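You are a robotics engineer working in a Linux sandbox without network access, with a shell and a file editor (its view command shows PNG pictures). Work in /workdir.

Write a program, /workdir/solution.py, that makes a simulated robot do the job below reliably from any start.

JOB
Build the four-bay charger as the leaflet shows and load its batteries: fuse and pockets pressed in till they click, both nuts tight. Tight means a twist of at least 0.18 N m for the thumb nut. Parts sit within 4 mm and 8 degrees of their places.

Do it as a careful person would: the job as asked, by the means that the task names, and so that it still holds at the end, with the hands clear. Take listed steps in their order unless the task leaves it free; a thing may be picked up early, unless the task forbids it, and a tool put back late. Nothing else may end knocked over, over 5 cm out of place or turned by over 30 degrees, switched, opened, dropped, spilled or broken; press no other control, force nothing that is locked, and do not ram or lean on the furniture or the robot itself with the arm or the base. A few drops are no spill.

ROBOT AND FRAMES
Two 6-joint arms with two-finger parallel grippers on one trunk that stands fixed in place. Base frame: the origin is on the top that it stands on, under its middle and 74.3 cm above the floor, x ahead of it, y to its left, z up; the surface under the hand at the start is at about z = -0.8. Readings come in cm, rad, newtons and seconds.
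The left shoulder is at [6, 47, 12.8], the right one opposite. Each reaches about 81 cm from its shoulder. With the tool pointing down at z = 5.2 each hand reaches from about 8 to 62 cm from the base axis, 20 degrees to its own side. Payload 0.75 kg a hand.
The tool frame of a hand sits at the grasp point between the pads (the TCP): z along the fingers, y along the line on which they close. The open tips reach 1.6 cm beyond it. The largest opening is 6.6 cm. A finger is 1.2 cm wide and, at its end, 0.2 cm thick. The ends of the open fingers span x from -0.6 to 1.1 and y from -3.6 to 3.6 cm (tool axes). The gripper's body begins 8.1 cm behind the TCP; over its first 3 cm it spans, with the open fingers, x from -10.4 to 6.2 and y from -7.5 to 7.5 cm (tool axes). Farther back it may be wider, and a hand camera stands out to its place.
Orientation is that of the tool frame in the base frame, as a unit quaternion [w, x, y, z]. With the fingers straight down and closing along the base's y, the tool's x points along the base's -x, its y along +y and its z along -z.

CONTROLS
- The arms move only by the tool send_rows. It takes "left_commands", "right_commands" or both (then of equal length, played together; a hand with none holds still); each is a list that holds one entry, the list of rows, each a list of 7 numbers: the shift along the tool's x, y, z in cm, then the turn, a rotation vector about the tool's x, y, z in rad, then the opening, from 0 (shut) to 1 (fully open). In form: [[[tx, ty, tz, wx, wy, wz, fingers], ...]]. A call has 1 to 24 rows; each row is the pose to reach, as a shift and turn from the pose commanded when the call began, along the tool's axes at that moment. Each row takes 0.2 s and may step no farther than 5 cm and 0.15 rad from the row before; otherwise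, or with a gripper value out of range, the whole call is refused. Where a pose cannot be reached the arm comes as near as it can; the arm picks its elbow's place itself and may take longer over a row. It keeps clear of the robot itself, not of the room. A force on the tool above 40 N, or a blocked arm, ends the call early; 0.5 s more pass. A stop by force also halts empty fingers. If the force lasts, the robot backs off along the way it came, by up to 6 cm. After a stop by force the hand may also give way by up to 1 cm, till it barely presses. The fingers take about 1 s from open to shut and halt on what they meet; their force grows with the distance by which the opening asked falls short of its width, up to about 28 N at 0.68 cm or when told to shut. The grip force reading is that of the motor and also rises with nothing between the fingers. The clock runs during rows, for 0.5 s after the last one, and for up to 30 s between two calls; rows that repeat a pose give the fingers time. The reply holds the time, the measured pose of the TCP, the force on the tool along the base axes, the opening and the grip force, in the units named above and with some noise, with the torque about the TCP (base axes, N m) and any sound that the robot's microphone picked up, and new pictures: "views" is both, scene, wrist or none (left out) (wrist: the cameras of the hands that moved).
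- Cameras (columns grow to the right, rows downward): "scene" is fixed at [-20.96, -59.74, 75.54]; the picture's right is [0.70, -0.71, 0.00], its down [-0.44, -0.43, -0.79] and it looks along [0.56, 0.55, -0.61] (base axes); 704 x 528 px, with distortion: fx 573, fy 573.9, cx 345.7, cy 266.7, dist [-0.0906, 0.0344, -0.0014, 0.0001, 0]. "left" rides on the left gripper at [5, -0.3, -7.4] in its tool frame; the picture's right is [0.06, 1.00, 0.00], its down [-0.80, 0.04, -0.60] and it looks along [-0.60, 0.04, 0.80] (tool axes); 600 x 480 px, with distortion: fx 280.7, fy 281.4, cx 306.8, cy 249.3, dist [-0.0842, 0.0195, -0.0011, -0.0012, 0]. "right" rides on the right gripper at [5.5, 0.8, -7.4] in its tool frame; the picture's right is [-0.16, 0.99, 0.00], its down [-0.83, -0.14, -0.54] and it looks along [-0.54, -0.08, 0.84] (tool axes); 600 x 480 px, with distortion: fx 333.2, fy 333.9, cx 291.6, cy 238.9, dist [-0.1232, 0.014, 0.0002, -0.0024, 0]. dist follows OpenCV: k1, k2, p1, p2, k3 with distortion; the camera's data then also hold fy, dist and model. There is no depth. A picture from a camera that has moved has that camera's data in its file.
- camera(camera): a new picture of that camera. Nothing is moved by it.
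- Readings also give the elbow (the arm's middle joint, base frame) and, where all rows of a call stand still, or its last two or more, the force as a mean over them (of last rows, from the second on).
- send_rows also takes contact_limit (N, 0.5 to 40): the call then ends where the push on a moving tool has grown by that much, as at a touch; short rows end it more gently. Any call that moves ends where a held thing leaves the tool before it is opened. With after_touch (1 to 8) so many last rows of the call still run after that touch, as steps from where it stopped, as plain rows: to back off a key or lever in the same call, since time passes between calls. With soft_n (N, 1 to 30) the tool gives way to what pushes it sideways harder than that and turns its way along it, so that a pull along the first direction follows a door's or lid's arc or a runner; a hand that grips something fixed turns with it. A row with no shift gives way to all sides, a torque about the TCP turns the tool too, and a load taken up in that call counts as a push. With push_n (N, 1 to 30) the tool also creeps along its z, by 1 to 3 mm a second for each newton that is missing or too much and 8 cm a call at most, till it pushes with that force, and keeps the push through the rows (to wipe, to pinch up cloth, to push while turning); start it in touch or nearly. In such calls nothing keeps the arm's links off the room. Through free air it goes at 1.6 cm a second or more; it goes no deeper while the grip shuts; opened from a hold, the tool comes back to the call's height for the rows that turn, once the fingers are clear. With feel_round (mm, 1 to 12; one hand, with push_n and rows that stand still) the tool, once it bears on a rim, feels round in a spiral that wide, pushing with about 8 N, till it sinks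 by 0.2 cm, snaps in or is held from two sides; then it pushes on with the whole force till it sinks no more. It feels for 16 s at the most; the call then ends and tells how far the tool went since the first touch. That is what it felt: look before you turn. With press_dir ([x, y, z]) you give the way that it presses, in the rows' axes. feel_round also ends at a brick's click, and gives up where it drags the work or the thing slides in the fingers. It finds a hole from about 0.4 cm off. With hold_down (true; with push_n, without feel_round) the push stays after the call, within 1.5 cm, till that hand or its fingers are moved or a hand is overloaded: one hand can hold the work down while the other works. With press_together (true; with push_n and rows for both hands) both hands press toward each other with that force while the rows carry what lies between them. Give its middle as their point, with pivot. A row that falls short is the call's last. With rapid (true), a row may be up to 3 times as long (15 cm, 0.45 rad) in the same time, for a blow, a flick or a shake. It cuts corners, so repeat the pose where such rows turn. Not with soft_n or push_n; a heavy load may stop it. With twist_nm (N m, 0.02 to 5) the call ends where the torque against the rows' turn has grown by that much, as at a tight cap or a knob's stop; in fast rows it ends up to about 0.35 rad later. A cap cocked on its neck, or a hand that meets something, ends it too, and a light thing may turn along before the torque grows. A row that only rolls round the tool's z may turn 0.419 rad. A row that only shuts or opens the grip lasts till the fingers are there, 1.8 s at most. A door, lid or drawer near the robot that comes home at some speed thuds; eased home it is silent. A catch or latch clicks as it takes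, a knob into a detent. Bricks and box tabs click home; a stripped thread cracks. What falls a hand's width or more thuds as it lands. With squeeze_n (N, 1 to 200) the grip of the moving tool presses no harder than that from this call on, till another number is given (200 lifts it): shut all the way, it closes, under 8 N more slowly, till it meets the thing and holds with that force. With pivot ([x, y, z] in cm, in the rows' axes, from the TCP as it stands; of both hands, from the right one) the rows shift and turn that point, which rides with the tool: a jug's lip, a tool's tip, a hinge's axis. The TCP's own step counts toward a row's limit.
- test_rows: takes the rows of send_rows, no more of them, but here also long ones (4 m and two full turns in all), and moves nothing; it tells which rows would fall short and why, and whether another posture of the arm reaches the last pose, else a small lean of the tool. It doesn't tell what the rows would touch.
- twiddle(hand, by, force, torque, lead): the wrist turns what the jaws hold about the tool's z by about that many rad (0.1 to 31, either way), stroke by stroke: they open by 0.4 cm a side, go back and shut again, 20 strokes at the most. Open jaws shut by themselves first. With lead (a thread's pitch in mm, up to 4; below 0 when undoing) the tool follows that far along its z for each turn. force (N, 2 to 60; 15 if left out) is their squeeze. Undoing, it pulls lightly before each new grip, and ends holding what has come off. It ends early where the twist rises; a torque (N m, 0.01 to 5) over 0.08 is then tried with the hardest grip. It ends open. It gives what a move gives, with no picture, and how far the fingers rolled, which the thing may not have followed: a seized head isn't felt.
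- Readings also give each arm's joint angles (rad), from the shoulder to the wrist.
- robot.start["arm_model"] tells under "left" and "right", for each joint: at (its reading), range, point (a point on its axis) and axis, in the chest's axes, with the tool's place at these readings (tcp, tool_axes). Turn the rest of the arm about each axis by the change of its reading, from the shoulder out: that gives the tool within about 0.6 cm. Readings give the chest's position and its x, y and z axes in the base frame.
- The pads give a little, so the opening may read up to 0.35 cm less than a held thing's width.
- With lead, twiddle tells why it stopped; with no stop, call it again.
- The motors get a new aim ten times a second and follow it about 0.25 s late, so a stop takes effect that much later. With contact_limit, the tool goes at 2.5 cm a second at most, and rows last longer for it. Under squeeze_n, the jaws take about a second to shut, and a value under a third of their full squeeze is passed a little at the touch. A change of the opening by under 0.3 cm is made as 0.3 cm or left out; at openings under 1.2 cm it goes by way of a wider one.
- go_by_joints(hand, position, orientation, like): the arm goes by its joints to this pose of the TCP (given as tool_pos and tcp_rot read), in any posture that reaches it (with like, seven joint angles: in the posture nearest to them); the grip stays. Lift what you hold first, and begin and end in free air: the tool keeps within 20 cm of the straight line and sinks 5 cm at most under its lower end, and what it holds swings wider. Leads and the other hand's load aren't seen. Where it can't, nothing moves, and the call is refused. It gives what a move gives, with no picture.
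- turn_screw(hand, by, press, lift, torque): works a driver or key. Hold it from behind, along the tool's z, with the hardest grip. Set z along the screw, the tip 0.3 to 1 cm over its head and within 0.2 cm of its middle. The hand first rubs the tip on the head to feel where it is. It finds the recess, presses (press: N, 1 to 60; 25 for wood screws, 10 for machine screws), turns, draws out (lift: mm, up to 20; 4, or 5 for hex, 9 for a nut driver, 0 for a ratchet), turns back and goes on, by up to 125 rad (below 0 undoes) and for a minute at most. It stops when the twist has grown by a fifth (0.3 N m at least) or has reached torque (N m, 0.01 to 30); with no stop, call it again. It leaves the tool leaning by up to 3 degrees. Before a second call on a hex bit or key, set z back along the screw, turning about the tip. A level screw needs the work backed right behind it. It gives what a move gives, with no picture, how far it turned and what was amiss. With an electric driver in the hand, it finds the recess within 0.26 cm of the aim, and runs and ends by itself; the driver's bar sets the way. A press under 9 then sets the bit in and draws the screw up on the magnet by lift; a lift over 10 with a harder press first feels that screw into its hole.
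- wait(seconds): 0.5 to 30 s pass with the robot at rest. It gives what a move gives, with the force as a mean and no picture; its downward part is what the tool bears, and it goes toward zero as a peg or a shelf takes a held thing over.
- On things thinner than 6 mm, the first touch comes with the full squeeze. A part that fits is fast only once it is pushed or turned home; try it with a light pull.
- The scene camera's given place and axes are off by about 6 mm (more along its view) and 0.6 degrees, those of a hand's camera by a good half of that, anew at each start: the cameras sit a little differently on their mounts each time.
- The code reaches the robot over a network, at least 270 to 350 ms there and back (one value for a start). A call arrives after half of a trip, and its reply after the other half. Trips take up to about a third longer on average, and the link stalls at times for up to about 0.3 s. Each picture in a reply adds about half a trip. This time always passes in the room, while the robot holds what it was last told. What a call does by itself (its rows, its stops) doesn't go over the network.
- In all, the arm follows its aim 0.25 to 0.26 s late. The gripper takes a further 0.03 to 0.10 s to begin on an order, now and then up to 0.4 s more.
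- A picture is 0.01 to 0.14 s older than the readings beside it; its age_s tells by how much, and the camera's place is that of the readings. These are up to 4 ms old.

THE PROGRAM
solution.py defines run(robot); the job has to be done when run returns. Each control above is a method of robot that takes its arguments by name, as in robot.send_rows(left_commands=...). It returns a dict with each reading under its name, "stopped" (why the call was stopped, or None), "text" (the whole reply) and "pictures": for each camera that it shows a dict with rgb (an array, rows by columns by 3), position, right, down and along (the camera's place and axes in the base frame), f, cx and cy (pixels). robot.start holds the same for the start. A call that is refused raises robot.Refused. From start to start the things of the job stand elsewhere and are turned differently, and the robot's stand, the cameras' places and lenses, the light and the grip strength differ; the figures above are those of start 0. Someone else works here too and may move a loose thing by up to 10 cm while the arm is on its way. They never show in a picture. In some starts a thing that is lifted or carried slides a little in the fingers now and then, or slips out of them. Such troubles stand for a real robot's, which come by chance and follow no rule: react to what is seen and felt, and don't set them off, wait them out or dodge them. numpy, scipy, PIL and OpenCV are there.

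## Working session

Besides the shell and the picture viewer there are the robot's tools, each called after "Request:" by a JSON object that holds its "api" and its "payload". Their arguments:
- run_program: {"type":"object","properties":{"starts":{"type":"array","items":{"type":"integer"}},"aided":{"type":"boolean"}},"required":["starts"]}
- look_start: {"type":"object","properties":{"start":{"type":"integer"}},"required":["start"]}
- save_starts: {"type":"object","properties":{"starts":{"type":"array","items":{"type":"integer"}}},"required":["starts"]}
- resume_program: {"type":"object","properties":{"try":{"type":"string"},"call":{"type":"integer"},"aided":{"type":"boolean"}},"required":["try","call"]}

Start 0 reads:
time: 0.0
left_tool_pos: [30.18, 29.0, 32.02]
left_tcp_rot: [-0.005, 0.001, 1.0, 0.004]
left_ft_force: [-0.5, -0.6, -0.5]
left_wrist_torque: [0.01, 0.01, 0.0]
left_grip_width: 6.61
left_grasp_force: 0.2
left_joint angles: [0.641, -0.141, 0.0, 1.421, 0.0, 1.876, 0.637]
left_elbow: [7.31, 46.0, 43.31]
right_tool_pos: [39.46, -46.97, 20.28]
right_tcp_rot: [-0.009, 0.0, 1.0, -0.002]
right_ft_force: [-0.1, -0.3, -0.4]
right_wrist_torque: [0.01, -0.01, 0.02]
right_grip_width: 6.61
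right_grasp_force: 0.1
right_joint angles: [0.002, -0.066, 0.0, 1.733, -0.003, 1.492, 0.002]
right_elbow: [9.98, -47.02, 43.09]
chest position: [-0.0, 0.01, 12.79]
chest axes: [[1.0, 0.0, 0.0], [0.0, 1.0, 0.0], [0.0, 0.0, 1.0]]
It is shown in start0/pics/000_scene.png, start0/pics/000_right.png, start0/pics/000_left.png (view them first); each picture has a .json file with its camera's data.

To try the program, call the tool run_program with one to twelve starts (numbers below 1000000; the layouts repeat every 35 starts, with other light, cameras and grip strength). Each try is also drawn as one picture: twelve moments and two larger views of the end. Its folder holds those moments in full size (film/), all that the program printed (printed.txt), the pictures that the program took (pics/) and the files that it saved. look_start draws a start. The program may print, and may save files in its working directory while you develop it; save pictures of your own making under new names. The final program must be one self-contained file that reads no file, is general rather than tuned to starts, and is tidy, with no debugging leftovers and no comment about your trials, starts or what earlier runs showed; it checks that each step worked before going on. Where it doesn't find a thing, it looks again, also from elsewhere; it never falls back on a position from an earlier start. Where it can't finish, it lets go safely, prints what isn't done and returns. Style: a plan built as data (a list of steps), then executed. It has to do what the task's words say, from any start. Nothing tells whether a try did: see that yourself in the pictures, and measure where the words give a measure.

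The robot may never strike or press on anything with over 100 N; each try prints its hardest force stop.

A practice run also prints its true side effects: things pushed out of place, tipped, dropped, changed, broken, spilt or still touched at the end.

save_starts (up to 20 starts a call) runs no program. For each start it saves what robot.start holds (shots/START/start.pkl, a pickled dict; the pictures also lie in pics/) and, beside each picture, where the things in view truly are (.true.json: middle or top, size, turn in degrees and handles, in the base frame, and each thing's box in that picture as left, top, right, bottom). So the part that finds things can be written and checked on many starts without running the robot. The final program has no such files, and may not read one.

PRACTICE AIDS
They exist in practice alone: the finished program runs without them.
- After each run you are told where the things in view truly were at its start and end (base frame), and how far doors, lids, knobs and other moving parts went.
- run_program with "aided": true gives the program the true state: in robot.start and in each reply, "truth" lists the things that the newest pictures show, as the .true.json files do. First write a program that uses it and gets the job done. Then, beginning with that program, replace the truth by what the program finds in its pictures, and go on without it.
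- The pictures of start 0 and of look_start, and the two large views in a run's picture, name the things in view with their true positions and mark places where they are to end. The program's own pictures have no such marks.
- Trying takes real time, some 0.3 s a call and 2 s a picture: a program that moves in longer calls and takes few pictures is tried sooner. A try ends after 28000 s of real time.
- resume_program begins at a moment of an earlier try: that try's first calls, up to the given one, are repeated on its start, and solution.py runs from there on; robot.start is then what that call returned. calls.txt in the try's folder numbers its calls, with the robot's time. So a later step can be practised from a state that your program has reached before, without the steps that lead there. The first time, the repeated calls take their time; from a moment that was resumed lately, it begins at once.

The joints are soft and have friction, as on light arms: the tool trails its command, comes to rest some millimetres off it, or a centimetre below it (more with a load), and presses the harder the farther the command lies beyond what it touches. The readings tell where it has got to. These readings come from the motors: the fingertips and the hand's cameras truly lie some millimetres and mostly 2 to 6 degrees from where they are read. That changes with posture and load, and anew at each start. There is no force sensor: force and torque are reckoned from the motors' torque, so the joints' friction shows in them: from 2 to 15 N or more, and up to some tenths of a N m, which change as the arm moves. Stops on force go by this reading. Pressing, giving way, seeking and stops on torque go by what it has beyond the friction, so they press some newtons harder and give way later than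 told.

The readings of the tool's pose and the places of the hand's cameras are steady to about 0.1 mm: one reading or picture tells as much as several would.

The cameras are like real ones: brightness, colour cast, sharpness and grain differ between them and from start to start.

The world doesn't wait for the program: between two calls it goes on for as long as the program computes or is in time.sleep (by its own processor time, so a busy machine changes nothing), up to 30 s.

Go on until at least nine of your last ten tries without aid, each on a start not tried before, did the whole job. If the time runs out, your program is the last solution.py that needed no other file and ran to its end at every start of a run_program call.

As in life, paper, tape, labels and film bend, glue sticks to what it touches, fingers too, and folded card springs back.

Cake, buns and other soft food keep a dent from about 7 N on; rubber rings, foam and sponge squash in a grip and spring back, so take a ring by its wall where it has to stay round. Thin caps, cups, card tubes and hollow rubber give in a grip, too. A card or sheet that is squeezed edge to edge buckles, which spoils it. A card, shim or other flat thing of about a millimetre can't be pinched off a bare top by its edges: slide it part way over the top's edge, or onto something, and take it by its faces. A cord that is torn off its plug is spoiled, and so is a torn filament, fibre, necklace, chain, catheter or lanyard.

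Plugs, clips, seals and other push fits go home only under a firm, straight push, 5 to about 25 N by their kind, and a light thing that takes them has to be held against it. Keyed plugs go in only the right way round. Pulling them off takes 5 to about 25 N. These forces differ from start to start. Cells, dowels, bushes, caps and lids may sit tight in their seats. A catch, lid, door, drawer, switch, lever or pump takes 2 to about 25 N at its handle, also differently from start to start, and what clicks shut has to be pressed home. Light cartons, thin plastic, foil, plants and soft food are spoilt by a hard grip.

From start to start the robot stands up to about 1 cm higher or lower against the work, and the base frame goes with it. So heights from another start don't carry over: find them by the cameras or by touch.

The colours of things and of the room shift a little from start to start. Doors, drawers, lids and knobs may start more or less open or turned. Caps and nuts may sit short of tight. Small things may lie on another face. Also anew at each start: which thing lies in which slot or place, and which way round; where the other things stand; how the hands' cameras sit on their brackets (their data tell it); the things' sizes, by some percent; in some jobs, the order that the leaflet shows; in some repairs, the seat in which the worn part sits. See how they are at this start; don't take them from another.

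```bash
cd /workdir; ls -laR . | head -50; cat start0/pics/*.json; nproc; free -g; python3 -c "import cv2, scipy, numpy; print(cv2.__version__, scipy.__version__, numpy.__version__)"; pip list 2>/dev/null
```

```text
.:
total 16
drwxr-xr-x  4 agent agent 4096 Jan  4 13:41 .
drwxr-xr-x 22 root  root  4096 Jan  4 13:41 ..
drwxr-xr-x  2 agent agent 4096 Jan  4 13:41 pics
drwxr-xr-x  3 agent agent 4096 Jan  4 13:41 start0

./pics:
total 8
drwxr-xr-x 2 agent agent 4096 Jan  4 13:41 .
drwxr-xr-x 4 agent agent 4096 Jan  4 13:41 ..

./start0:
total 12
drwxr-xr-x 3 agent agent 4096 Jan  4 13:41 .
drwxr-xr-x 4 agent agent 4096 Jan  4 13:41 ..
drwxr-xr-x 2 agent agent 4096 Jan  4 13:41 pics

./start0/pics:
total 1300
drwxr-xr-x 2 agent agent   4096 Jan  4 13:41 .
drwxr-xr-x 3 agent agent   4096 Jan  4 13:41 ..
-rw-r--r-- 1 agent agent    272 Jan  1  1970 000_left.json
-rw-r--r-- 1 agent agent 417473 Jan  1  1970 000_left.png
-rw-r--r-- 1 agent agent    275 Jan  1  1970 000_right.json
-rw-r--r-- 1 agent agent 306043 Jan  1  1970 000_right.png
-rw-r--r-- 1 agent agent    272 Jan  1  1970 000_scene.json
-rw-r--r-- 1 agent agent 581654 Jan  1  1970 000_scene.png
{"position": [25.29, 28.63, 39.48], "right": [-0.0546, 0.9985, 0.0114], "down": [0.8062, 0.0373, 0.5905], "along": [0.5892, 0.0414, -0.807], "f": 280.7, "cx": 306.8, "cy": 249.3, "fy": 281.4, "dist": [-0.0842, 0.0195, -0.0011, -0.0012, 0], "model": "radial", "age_s": 0.1}{"position": [34.36, -46.2, 27.76], "right": [0.1612, 0.9869, -0.0029], "down": [0.8372, -0.1353, 0.5298], "along": [0.5224, -0.0879, -0.8481], "f": 333.2, "cx": 291.6, "cy": 238.9, "fy": 333.9, "dist": [-0.1232, 0.014, 0.0002, -0.0024, 0], "model": "radial", "age_s": 0.109}{"position": [-20.96, -59.74, 75.54], "right": [0.7032, -0.711, 0.0], "down": [-0.4368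, -0.432, -0.789], "along": [0.561, 0.5548, -0.6143], "f": 573.0, "cx": 345.7, "cy": 266.7, "fy": 573.9, "dist": [-0.0906, 0.0344, -0.0014, 0.0001, 0], "model": "radial", "age_s": 0.103}2
               total        used        free      shared  buff/cache   available
Mem:               3           0           3           0           0           3
Swap:              0           0           0
4.12.0 1.16.1 2.3.5
```

View /workdir/start0/pics/000_scene.png

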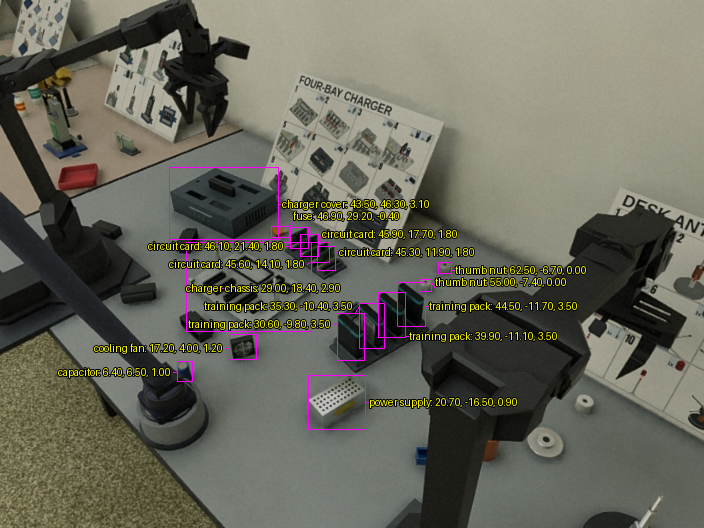

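View /workdir/start0/pics/000_right.png

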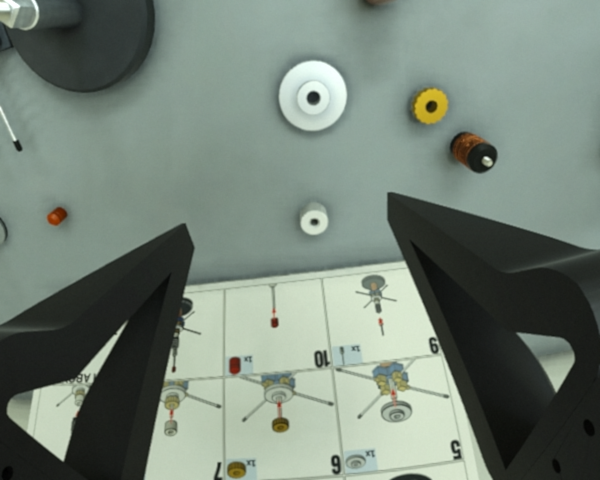

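View /workdir/start0/pics/000_left.png

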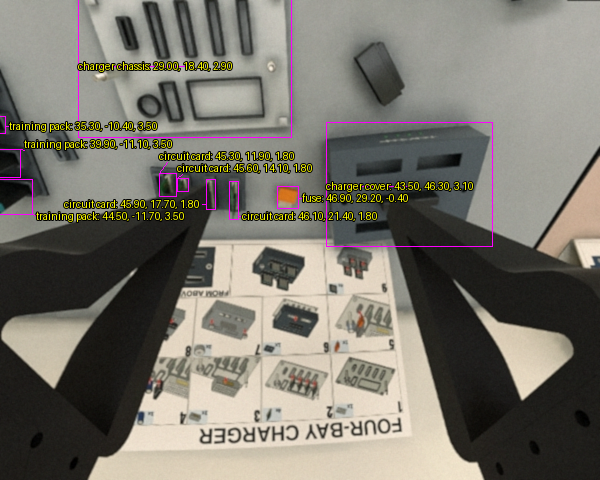

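Request:
{"api": "save_starts", "payload": {"starts": [0,1,2,3,4,5,6,7,8,9,10,11]}}

```text
shots/0: start.pkl, pics/000_scene.true.json, pics/000_right.true.json, pics/000_left.true.json
shots/1: start.pkl, pics/000_scene.true.json, pics/000_right.true.json, pics/000_left.true.json
shots/2: start.pkl, pics/000_scene.true.json, pics/000_right.true.json, pics/000_left.true.json
shots/3: start.pkl, pics/000_scene.true.json, pics/000_right.true.json, pics/000_left.true.json
shots/4: start.pkl, pics/000_scene.true.json, pics/000_right.true.json, pics/000_left.true.json
shots/5: start.pkl, pics/000_scene.true.json, pics/000_right.true.json, pics/000_left.true.json
shots/6: start.pkl, pics/000_scene.true.json, pics/000_right.true.json, pics/000_left.true.json
shots/7: start.pkl, pics/000_scene.true.json, pics/000_right.true.json, pics/000_left.true.json
shots/8: start.pkl, pics/000_scene.true.json, pics/000_right.true.json, pics/000_left.true.json
shots/9: start.pkl, pics/000_scene.true.json, pics/000_right.true.json, pics/000_left.true.json
shots/10: start.pkl, pics/000_scene.true.json, pics/000_right.true.json, pics/000_left.true.json
shots/11: start.pkl, pics/000_scene.true.json, pics/000_right.true.json, pics/000_left.true.json
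```

Request:
{"api": "look_start", "payload": {"start": 1}}

```text
time: 0.0
left_tool_pos: [32.66, 26.04, 28.17]
left_tcp_rot: [-0.006, 0.001, 1.0, 0.004]
left_ft_force: [0.1, 0.8, -0.2]
left_wrist_torque: [0.02, 0.01, 0.0]
left_grip_width: 6.59
left_grasp_force: 0.0
left_joint angles: [0.665, -0.044, 0.0, 1.442, 0.002, 1.758, 0.661]
left_elbow: [9.72, 44.11, 43.0]
right_tool_pos: [35.21, -3.17, 21.9]
right_tcp_rot: [-0.004, -0.003, 1.0, -0.008]
right_ft_force: [1.4, 1.4, 0.9]
right_wrist_torque: [-0.05, 0.01, 0.0]
right_grip_width: 6.59
right_grasp_force: 0.0
right_joint angles: [0.983, 0.812, 0.0, 0.319, 0.0, 2.028, 0.977]
right_elbow: [20.3, -25.48, 29.1]
chest position: [-0.0, -0.0, 12.79]
chest axes: [[1.0, 0.0, 0.0], [0.0, 1.0, 0.0], [0.0, 0.0, 1.0]]
pictures: runs/002_start1/pics/000_scene.png, runs/002_start1/pics/000_right.png, runs/002_start1/pics/000_left.png
```

```bash
cd /workdir; ls -R shots/0; python3 - <<'E'
import pickle,json
s=pickle.load(open('shots/0/start.pkl','rb'))
for k,v in s.items():
    if k=='pictures':
        for c,p in v.items(): print(c,{a:(b.shape if a=='rgb' else b) for a,b in p.items()})
    else: print(k,v)
for t in json.load(open('shots/0/pics/000_scene.true.json')): print(t)
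E
cat shots/0/pics/000_scene.true.json | head -c 6000
```

```text
shots/0:
pics
start.pkl

shots/0/pics:
000_left.json
000_left.png
000_left.true.json
000_right.json
000_right.png
000_right.true.json
000_scene.json
000_scene.png
000_scene.true.json
stopped None
text time: 0.0
left_tool_pos: [30.18, 29.0, 32.02]
left_tcp_rot: [-0.005, 0.001, 1.0, 0.004]
left_ft_force: [-0.5, -0.6, -0.5]
left_wrist_torque: [0.01, 0.01, 0.0]
left_grip_width: 6.61
left_grasp_force: 0.2
left_joint angles: [0.641, -0.141, 0.0, 1.421, 0.0, 1.876, 0.637]
left_elbow: [7.31, 46.0, 43.31]
right_tool_pos: [39.46, -46.97, 20.28]
right_tcp_rot: [-0.009, 0.0, 1.0, -0.002]
right_ft_force: [-0.1, -0.3, -0.4]
right_wrist_torque: [0.01, -0.01, 0.02]
right_grip_width: 6.61
right_grasp_force: 0.1
right_joint angles: [0.002, -0.066, 0.0, 1.733, -0.003, 1.492, 0.002]
right_elbow: [9.98, -47.02, 43.09]
chest position: [-0.0, 0.01, 12.79]
chest axes: [[1.0, 0.0, 0.0], [0.0, 1.0, 0.0], [0.0, 0.0, 1.0]]
time 0.0
left_tool_pos [30.18, 29.0, 32.02]
left_tcp_rot [-0.005, 0.001, 1.0, 0.004]
left_ft_force [-0.5, -0.6, -0.5]
left_wrist_torque [0.01, 0.01, 0.0]
left_grip_width 6.61
left_grasp_force 0.2
left_joint angles [0.641, -0.141, 0.0, 1.421, 0.0, 1.876, 0.637]
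left_elbow [7.31, 46.0, 43.31]
right_tool_pos [39.46, -46.97, 20.28]
right_tcp_rot [-0.009, 0.0, 1.0, -0.002]
right_ft_force [-0.1, -0.3, -0.4]
right_wrist_torque [0.01, -0.01, 0.02]
right_grip_width 6.61
right_grasp_force 0.1
right_joint angles [0.002, -0.066, 0.0, 1.733, -0.003, 1.492, 0.002]
right_elbow [9.98, -47.02, 43.09]
chest position [-0.0, 0.01, 12.79]
chest axes [[1.0, 0.0, 0.0], [0.0, 1.0, 0.0], [0.0, 0.0, 1.0]]
scene {'position': array([-20.96, -59.74,  75.54]), 'right': array([ 0.7032, -0.711 ,  0.    ]), 'down': array([-0.4368, -0.432 , -0.789 ]), 'along': array([ 0.561 ,  0.5548, -0.6143]), 'f': 573.0, 'cx': 345.7, 'cy': 266.7, 'fy': 573.9, 'dist': array([-0.0906,  0.0344, -0.0014,  0.0001,  0.    ]), 'model': 'radial', 'age_s': 0.103, 'rgb': (528, 704, 3)}
right {'position': array([ 34.36, -46.2 ,  27.76]), 'right': array([ 0.1612,  0.9869, -0.0029]), 'down': array([ 0.8372, -0.1353,  0.5298]), 'along': array([ 0.5224, -0.0879, -0.8481]), 'f': 333.2, 'cx': 291.6, 'cy': 238.9, 'fy': 333.9, 'dist': array([-0.1232,  0.014 ,  0.0002, -0.0024,  0.    ]), 'model': 'radial', 'age_s': 0.109, 'rgb': (480, 600, 3)}
left {'position': array([25.29, 28.63, 39.48]), 'right': array([-0.0546,  0.9985,  0.0114]), 'down': array([0.8062, 0.0373, 0.5905]), 'along': array([ 0.5892,  0.0414, -0.807 ]), 'f': 280.7, 'cx': 306.8, 'cy': 249.3, 'fy': 281.4, 'dist': array([-0.0842,  0.0195, -0.0011, -0.0012,  0.    ]), 'model': 'radial', 'age_s': 0.1, 'rgb': (480, 600, 3)}
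arm_model {'left': {'at': [0.64019, -0.14102, 0.0, 1.42052, -0.00052, 1.8764, 0.63739], 'range': [[-3.05433, 3.05433], [-1.81514, 1.22173], [0.0, 0.0], [0.03491, 3.10669], [-3.05433, 3.05433], [-1.8326, 2.19911], [-3.05433, 3.05433]], 'point': [[6.0, 47.0, -4.8], [6.0, 47.0, 0.0], [6.0, 47.0, 0.0], [7.34, 46.0, 30.54], [22.71, 34.55, 36.29], [30.39, 28.83, 39.16], [30.27, 28.93, 28.69]], 'axis': [[0.0, 0.0, -1.0], [0.5974, 0.802, 0.0], [0.0, 0.0, 0.0], [0.5974, 0.802, 0.0], [-0.7682, 0.5722, -0.2873], [0.5972, 0.8021, 0.0006], [0.011, -0.0089, 0.9999]], 'slides': [False, False, False, False, False, False, False], 'tcp': [30.18, 29.01, 19.19], 'tool_axes': [[-0.9999, 0.0018, 0.0102], [0.0019, 1.0, 0.0089], [-0.0102, 0.0089, -0.9999]]}, 'right': {'at': [0.00244, -0.06615, 0.0, 1.73381, -0.00314, 1.49138, 0.00175], 'range': [[-3.05433, 3.05433], [-1.81514, 1.22173], [0.0, 0.0], [0.03491, 3.10669], [-3.05433, 3.05433], [-1.8326, 2.19911], [-3.05433, 3.05433]], 'point': [[6.0, -47.0, -4.8], [6.0, -47.0, 0.0], [6.0, -47.0, 0.0], [9.96, -46.99, 30.33], [29.87, -46.94, 28.4], [39.82, -46.92, 27.43], [39.64, -46.95, 16.96]], 'axis': [[0.0, 0.0, 1.0], [-0.0025, 1.0, 0.0], [0.0, 0.0, 0.0], [-0.0025, 1.0, 0.0], [0.9953, 0.0025, -0.0967], [-0.0028, 1.0, -0.003], [-0.0175, -0.0031, -0.9998]], 'slides': [False, False, False, False, False, False, False], 'tcp': [39.48, -46.98, 7.46], 'tool_axes': [[-0.9999, -0.0003, 0.0167], [-0.0003, 1.0, -0.0031], [-0.0167, -0.0031, -0.9999]]}}
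time_s
things
{"time_s": 0.0, "things": [{"name": "charger chassis", "centre": [29.0, 18.4, 2.9], "size": [21.3, 15.2, 7.5], "yaw": -86.0, "tilt": 0, "foot_top_z": [-0.8, 6.7], "box": [186, 242, 311, 331]}, {"name": "power supply", "centre": [20.7, -16.5, 0.9], "size": [8.5, 4.1, 3.5], "yaw": 172.0, "tilt": 0, "foot_top_z": [-0.8, 2.6], "box": [308, 375, 365, 429]}, {"name": "circuit card", "centre": [46.1, 21.4, 1.8], "size": [0.8, 4.7, 4.1], "yaw": 87.0, "tilt": 0, "foot_top_z": [-0.2, 3.8], "box": [290, 227, 308, 248]}, {"name": "circuit card", "centre": [45.9, 17.7, 1.8], "size": [0.8, 4.7, 4.1], "yaw": 87.0, "tilt": 0, "foot_top_z": [-0.2, 3.8], "box": [300, 234, 318, 256]}, {"name": "circuit card", "centre": [45.6, 14.1, 1.8], "size": [0.8, 4.7, 4.1], "yaw": -92.0, "tilt": 0, "foot_top_z": [-0.2, 3.8], "box": [311, 242, 329, 262]}, {"name": "circuit card", "centre": [45.3, 11.9, 1.8], "size": [0.8, 4.7, 4.1], "yaw": 88.0, "tilt": 0, "foot_top_z": [-0.2, 3.8], "box": [317, 246, 335, 270]}, {"name": "cooling fan", "centre": [17.2, 4.0, 1.2], "size": [1.2, 4.1, 4.1], "yaw": 64.0, "tilt": 0, "foot_top_z": [-0.8, 3.2], "box": [229, 334, 256, 359]}, {"name": "capacitor", "centre": [6.4, 6.5, 1.0], "size": [2.0, 2.0, 3.6], "yaw": 129.0, "tilt": 0, "foot_top_z": [-0.8, 2.7], "box": [177, 361, 192, 381]}, {"name": "charger cover", "centre": [43.5, 46.3, 3.1], "size": [21.3, 15.2, 7.8], "yaw": -81.0, "tilt": 0, "foot_top_z": [-0.8, 7.0], "box": [169, 167, 278, 239]}, {"name": "training pack", "centre": [30.6, -9.8, 3.5], "size": [6.0, 1.5, 7.5], "yaw": 82.0, "tilt": 0, "foot_top_z": [-0.2, 7.3], "box": [337, 313, 364, 360]}, {"name": "training pack", "centre": [35.3, -10.4, 3.5], "size": [6.0, 1.5, 7.5], "yaw": -100.0, "tilt": 0, "foot_top_z": [-0.2, 7.3], "box": [359, 303,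 384, 348]}, {"name": "training pack", "centre": [39.9, -11.1, 3.5], "size": [6.0, 1.5, 7.5], "yaw": 82.0, "tilt": 0, "foot_top_z": [-0.2, 7.3], "box": [378, 292, 405, 337]}, {"name": "training pack", "centre": [44.5, -11.7, 3.5], "size": [6.0, 1.5, 7.5], "yaw": 82.0, "tilt": 0, "foot_top_z": [-0.2, 7.3], "box": [397, 282, 425, 326]}, {"name": "fuse", "centre": [46.9, 29.2, -0.4], "size": [0.9, 2.9, 3.4], "yaw": -12.0, "tilt": 90, "foot_top_z": [-0.8, 0.1], "box": [271, 226, 289, 237]}, {"name": "thumb nut", "centre": [62.5, -6.7, 0.0], "size": [2.4, 2.4, 1.6], "yaw": -23.0, "tilt": 0, "foot_top_z": [-0.8, 0.8], "box": [438, 262, 451, 273]}, {"name": "thumb nut", "centre": [55.0, -7.4, 0.0], "size": [2.4, 2.4, 1.6], "yaw": -76.0, "tilt": 0, "foot_top_z": [-0.8, 0.8], "box": [419, 279, 431, 291]}]}
```

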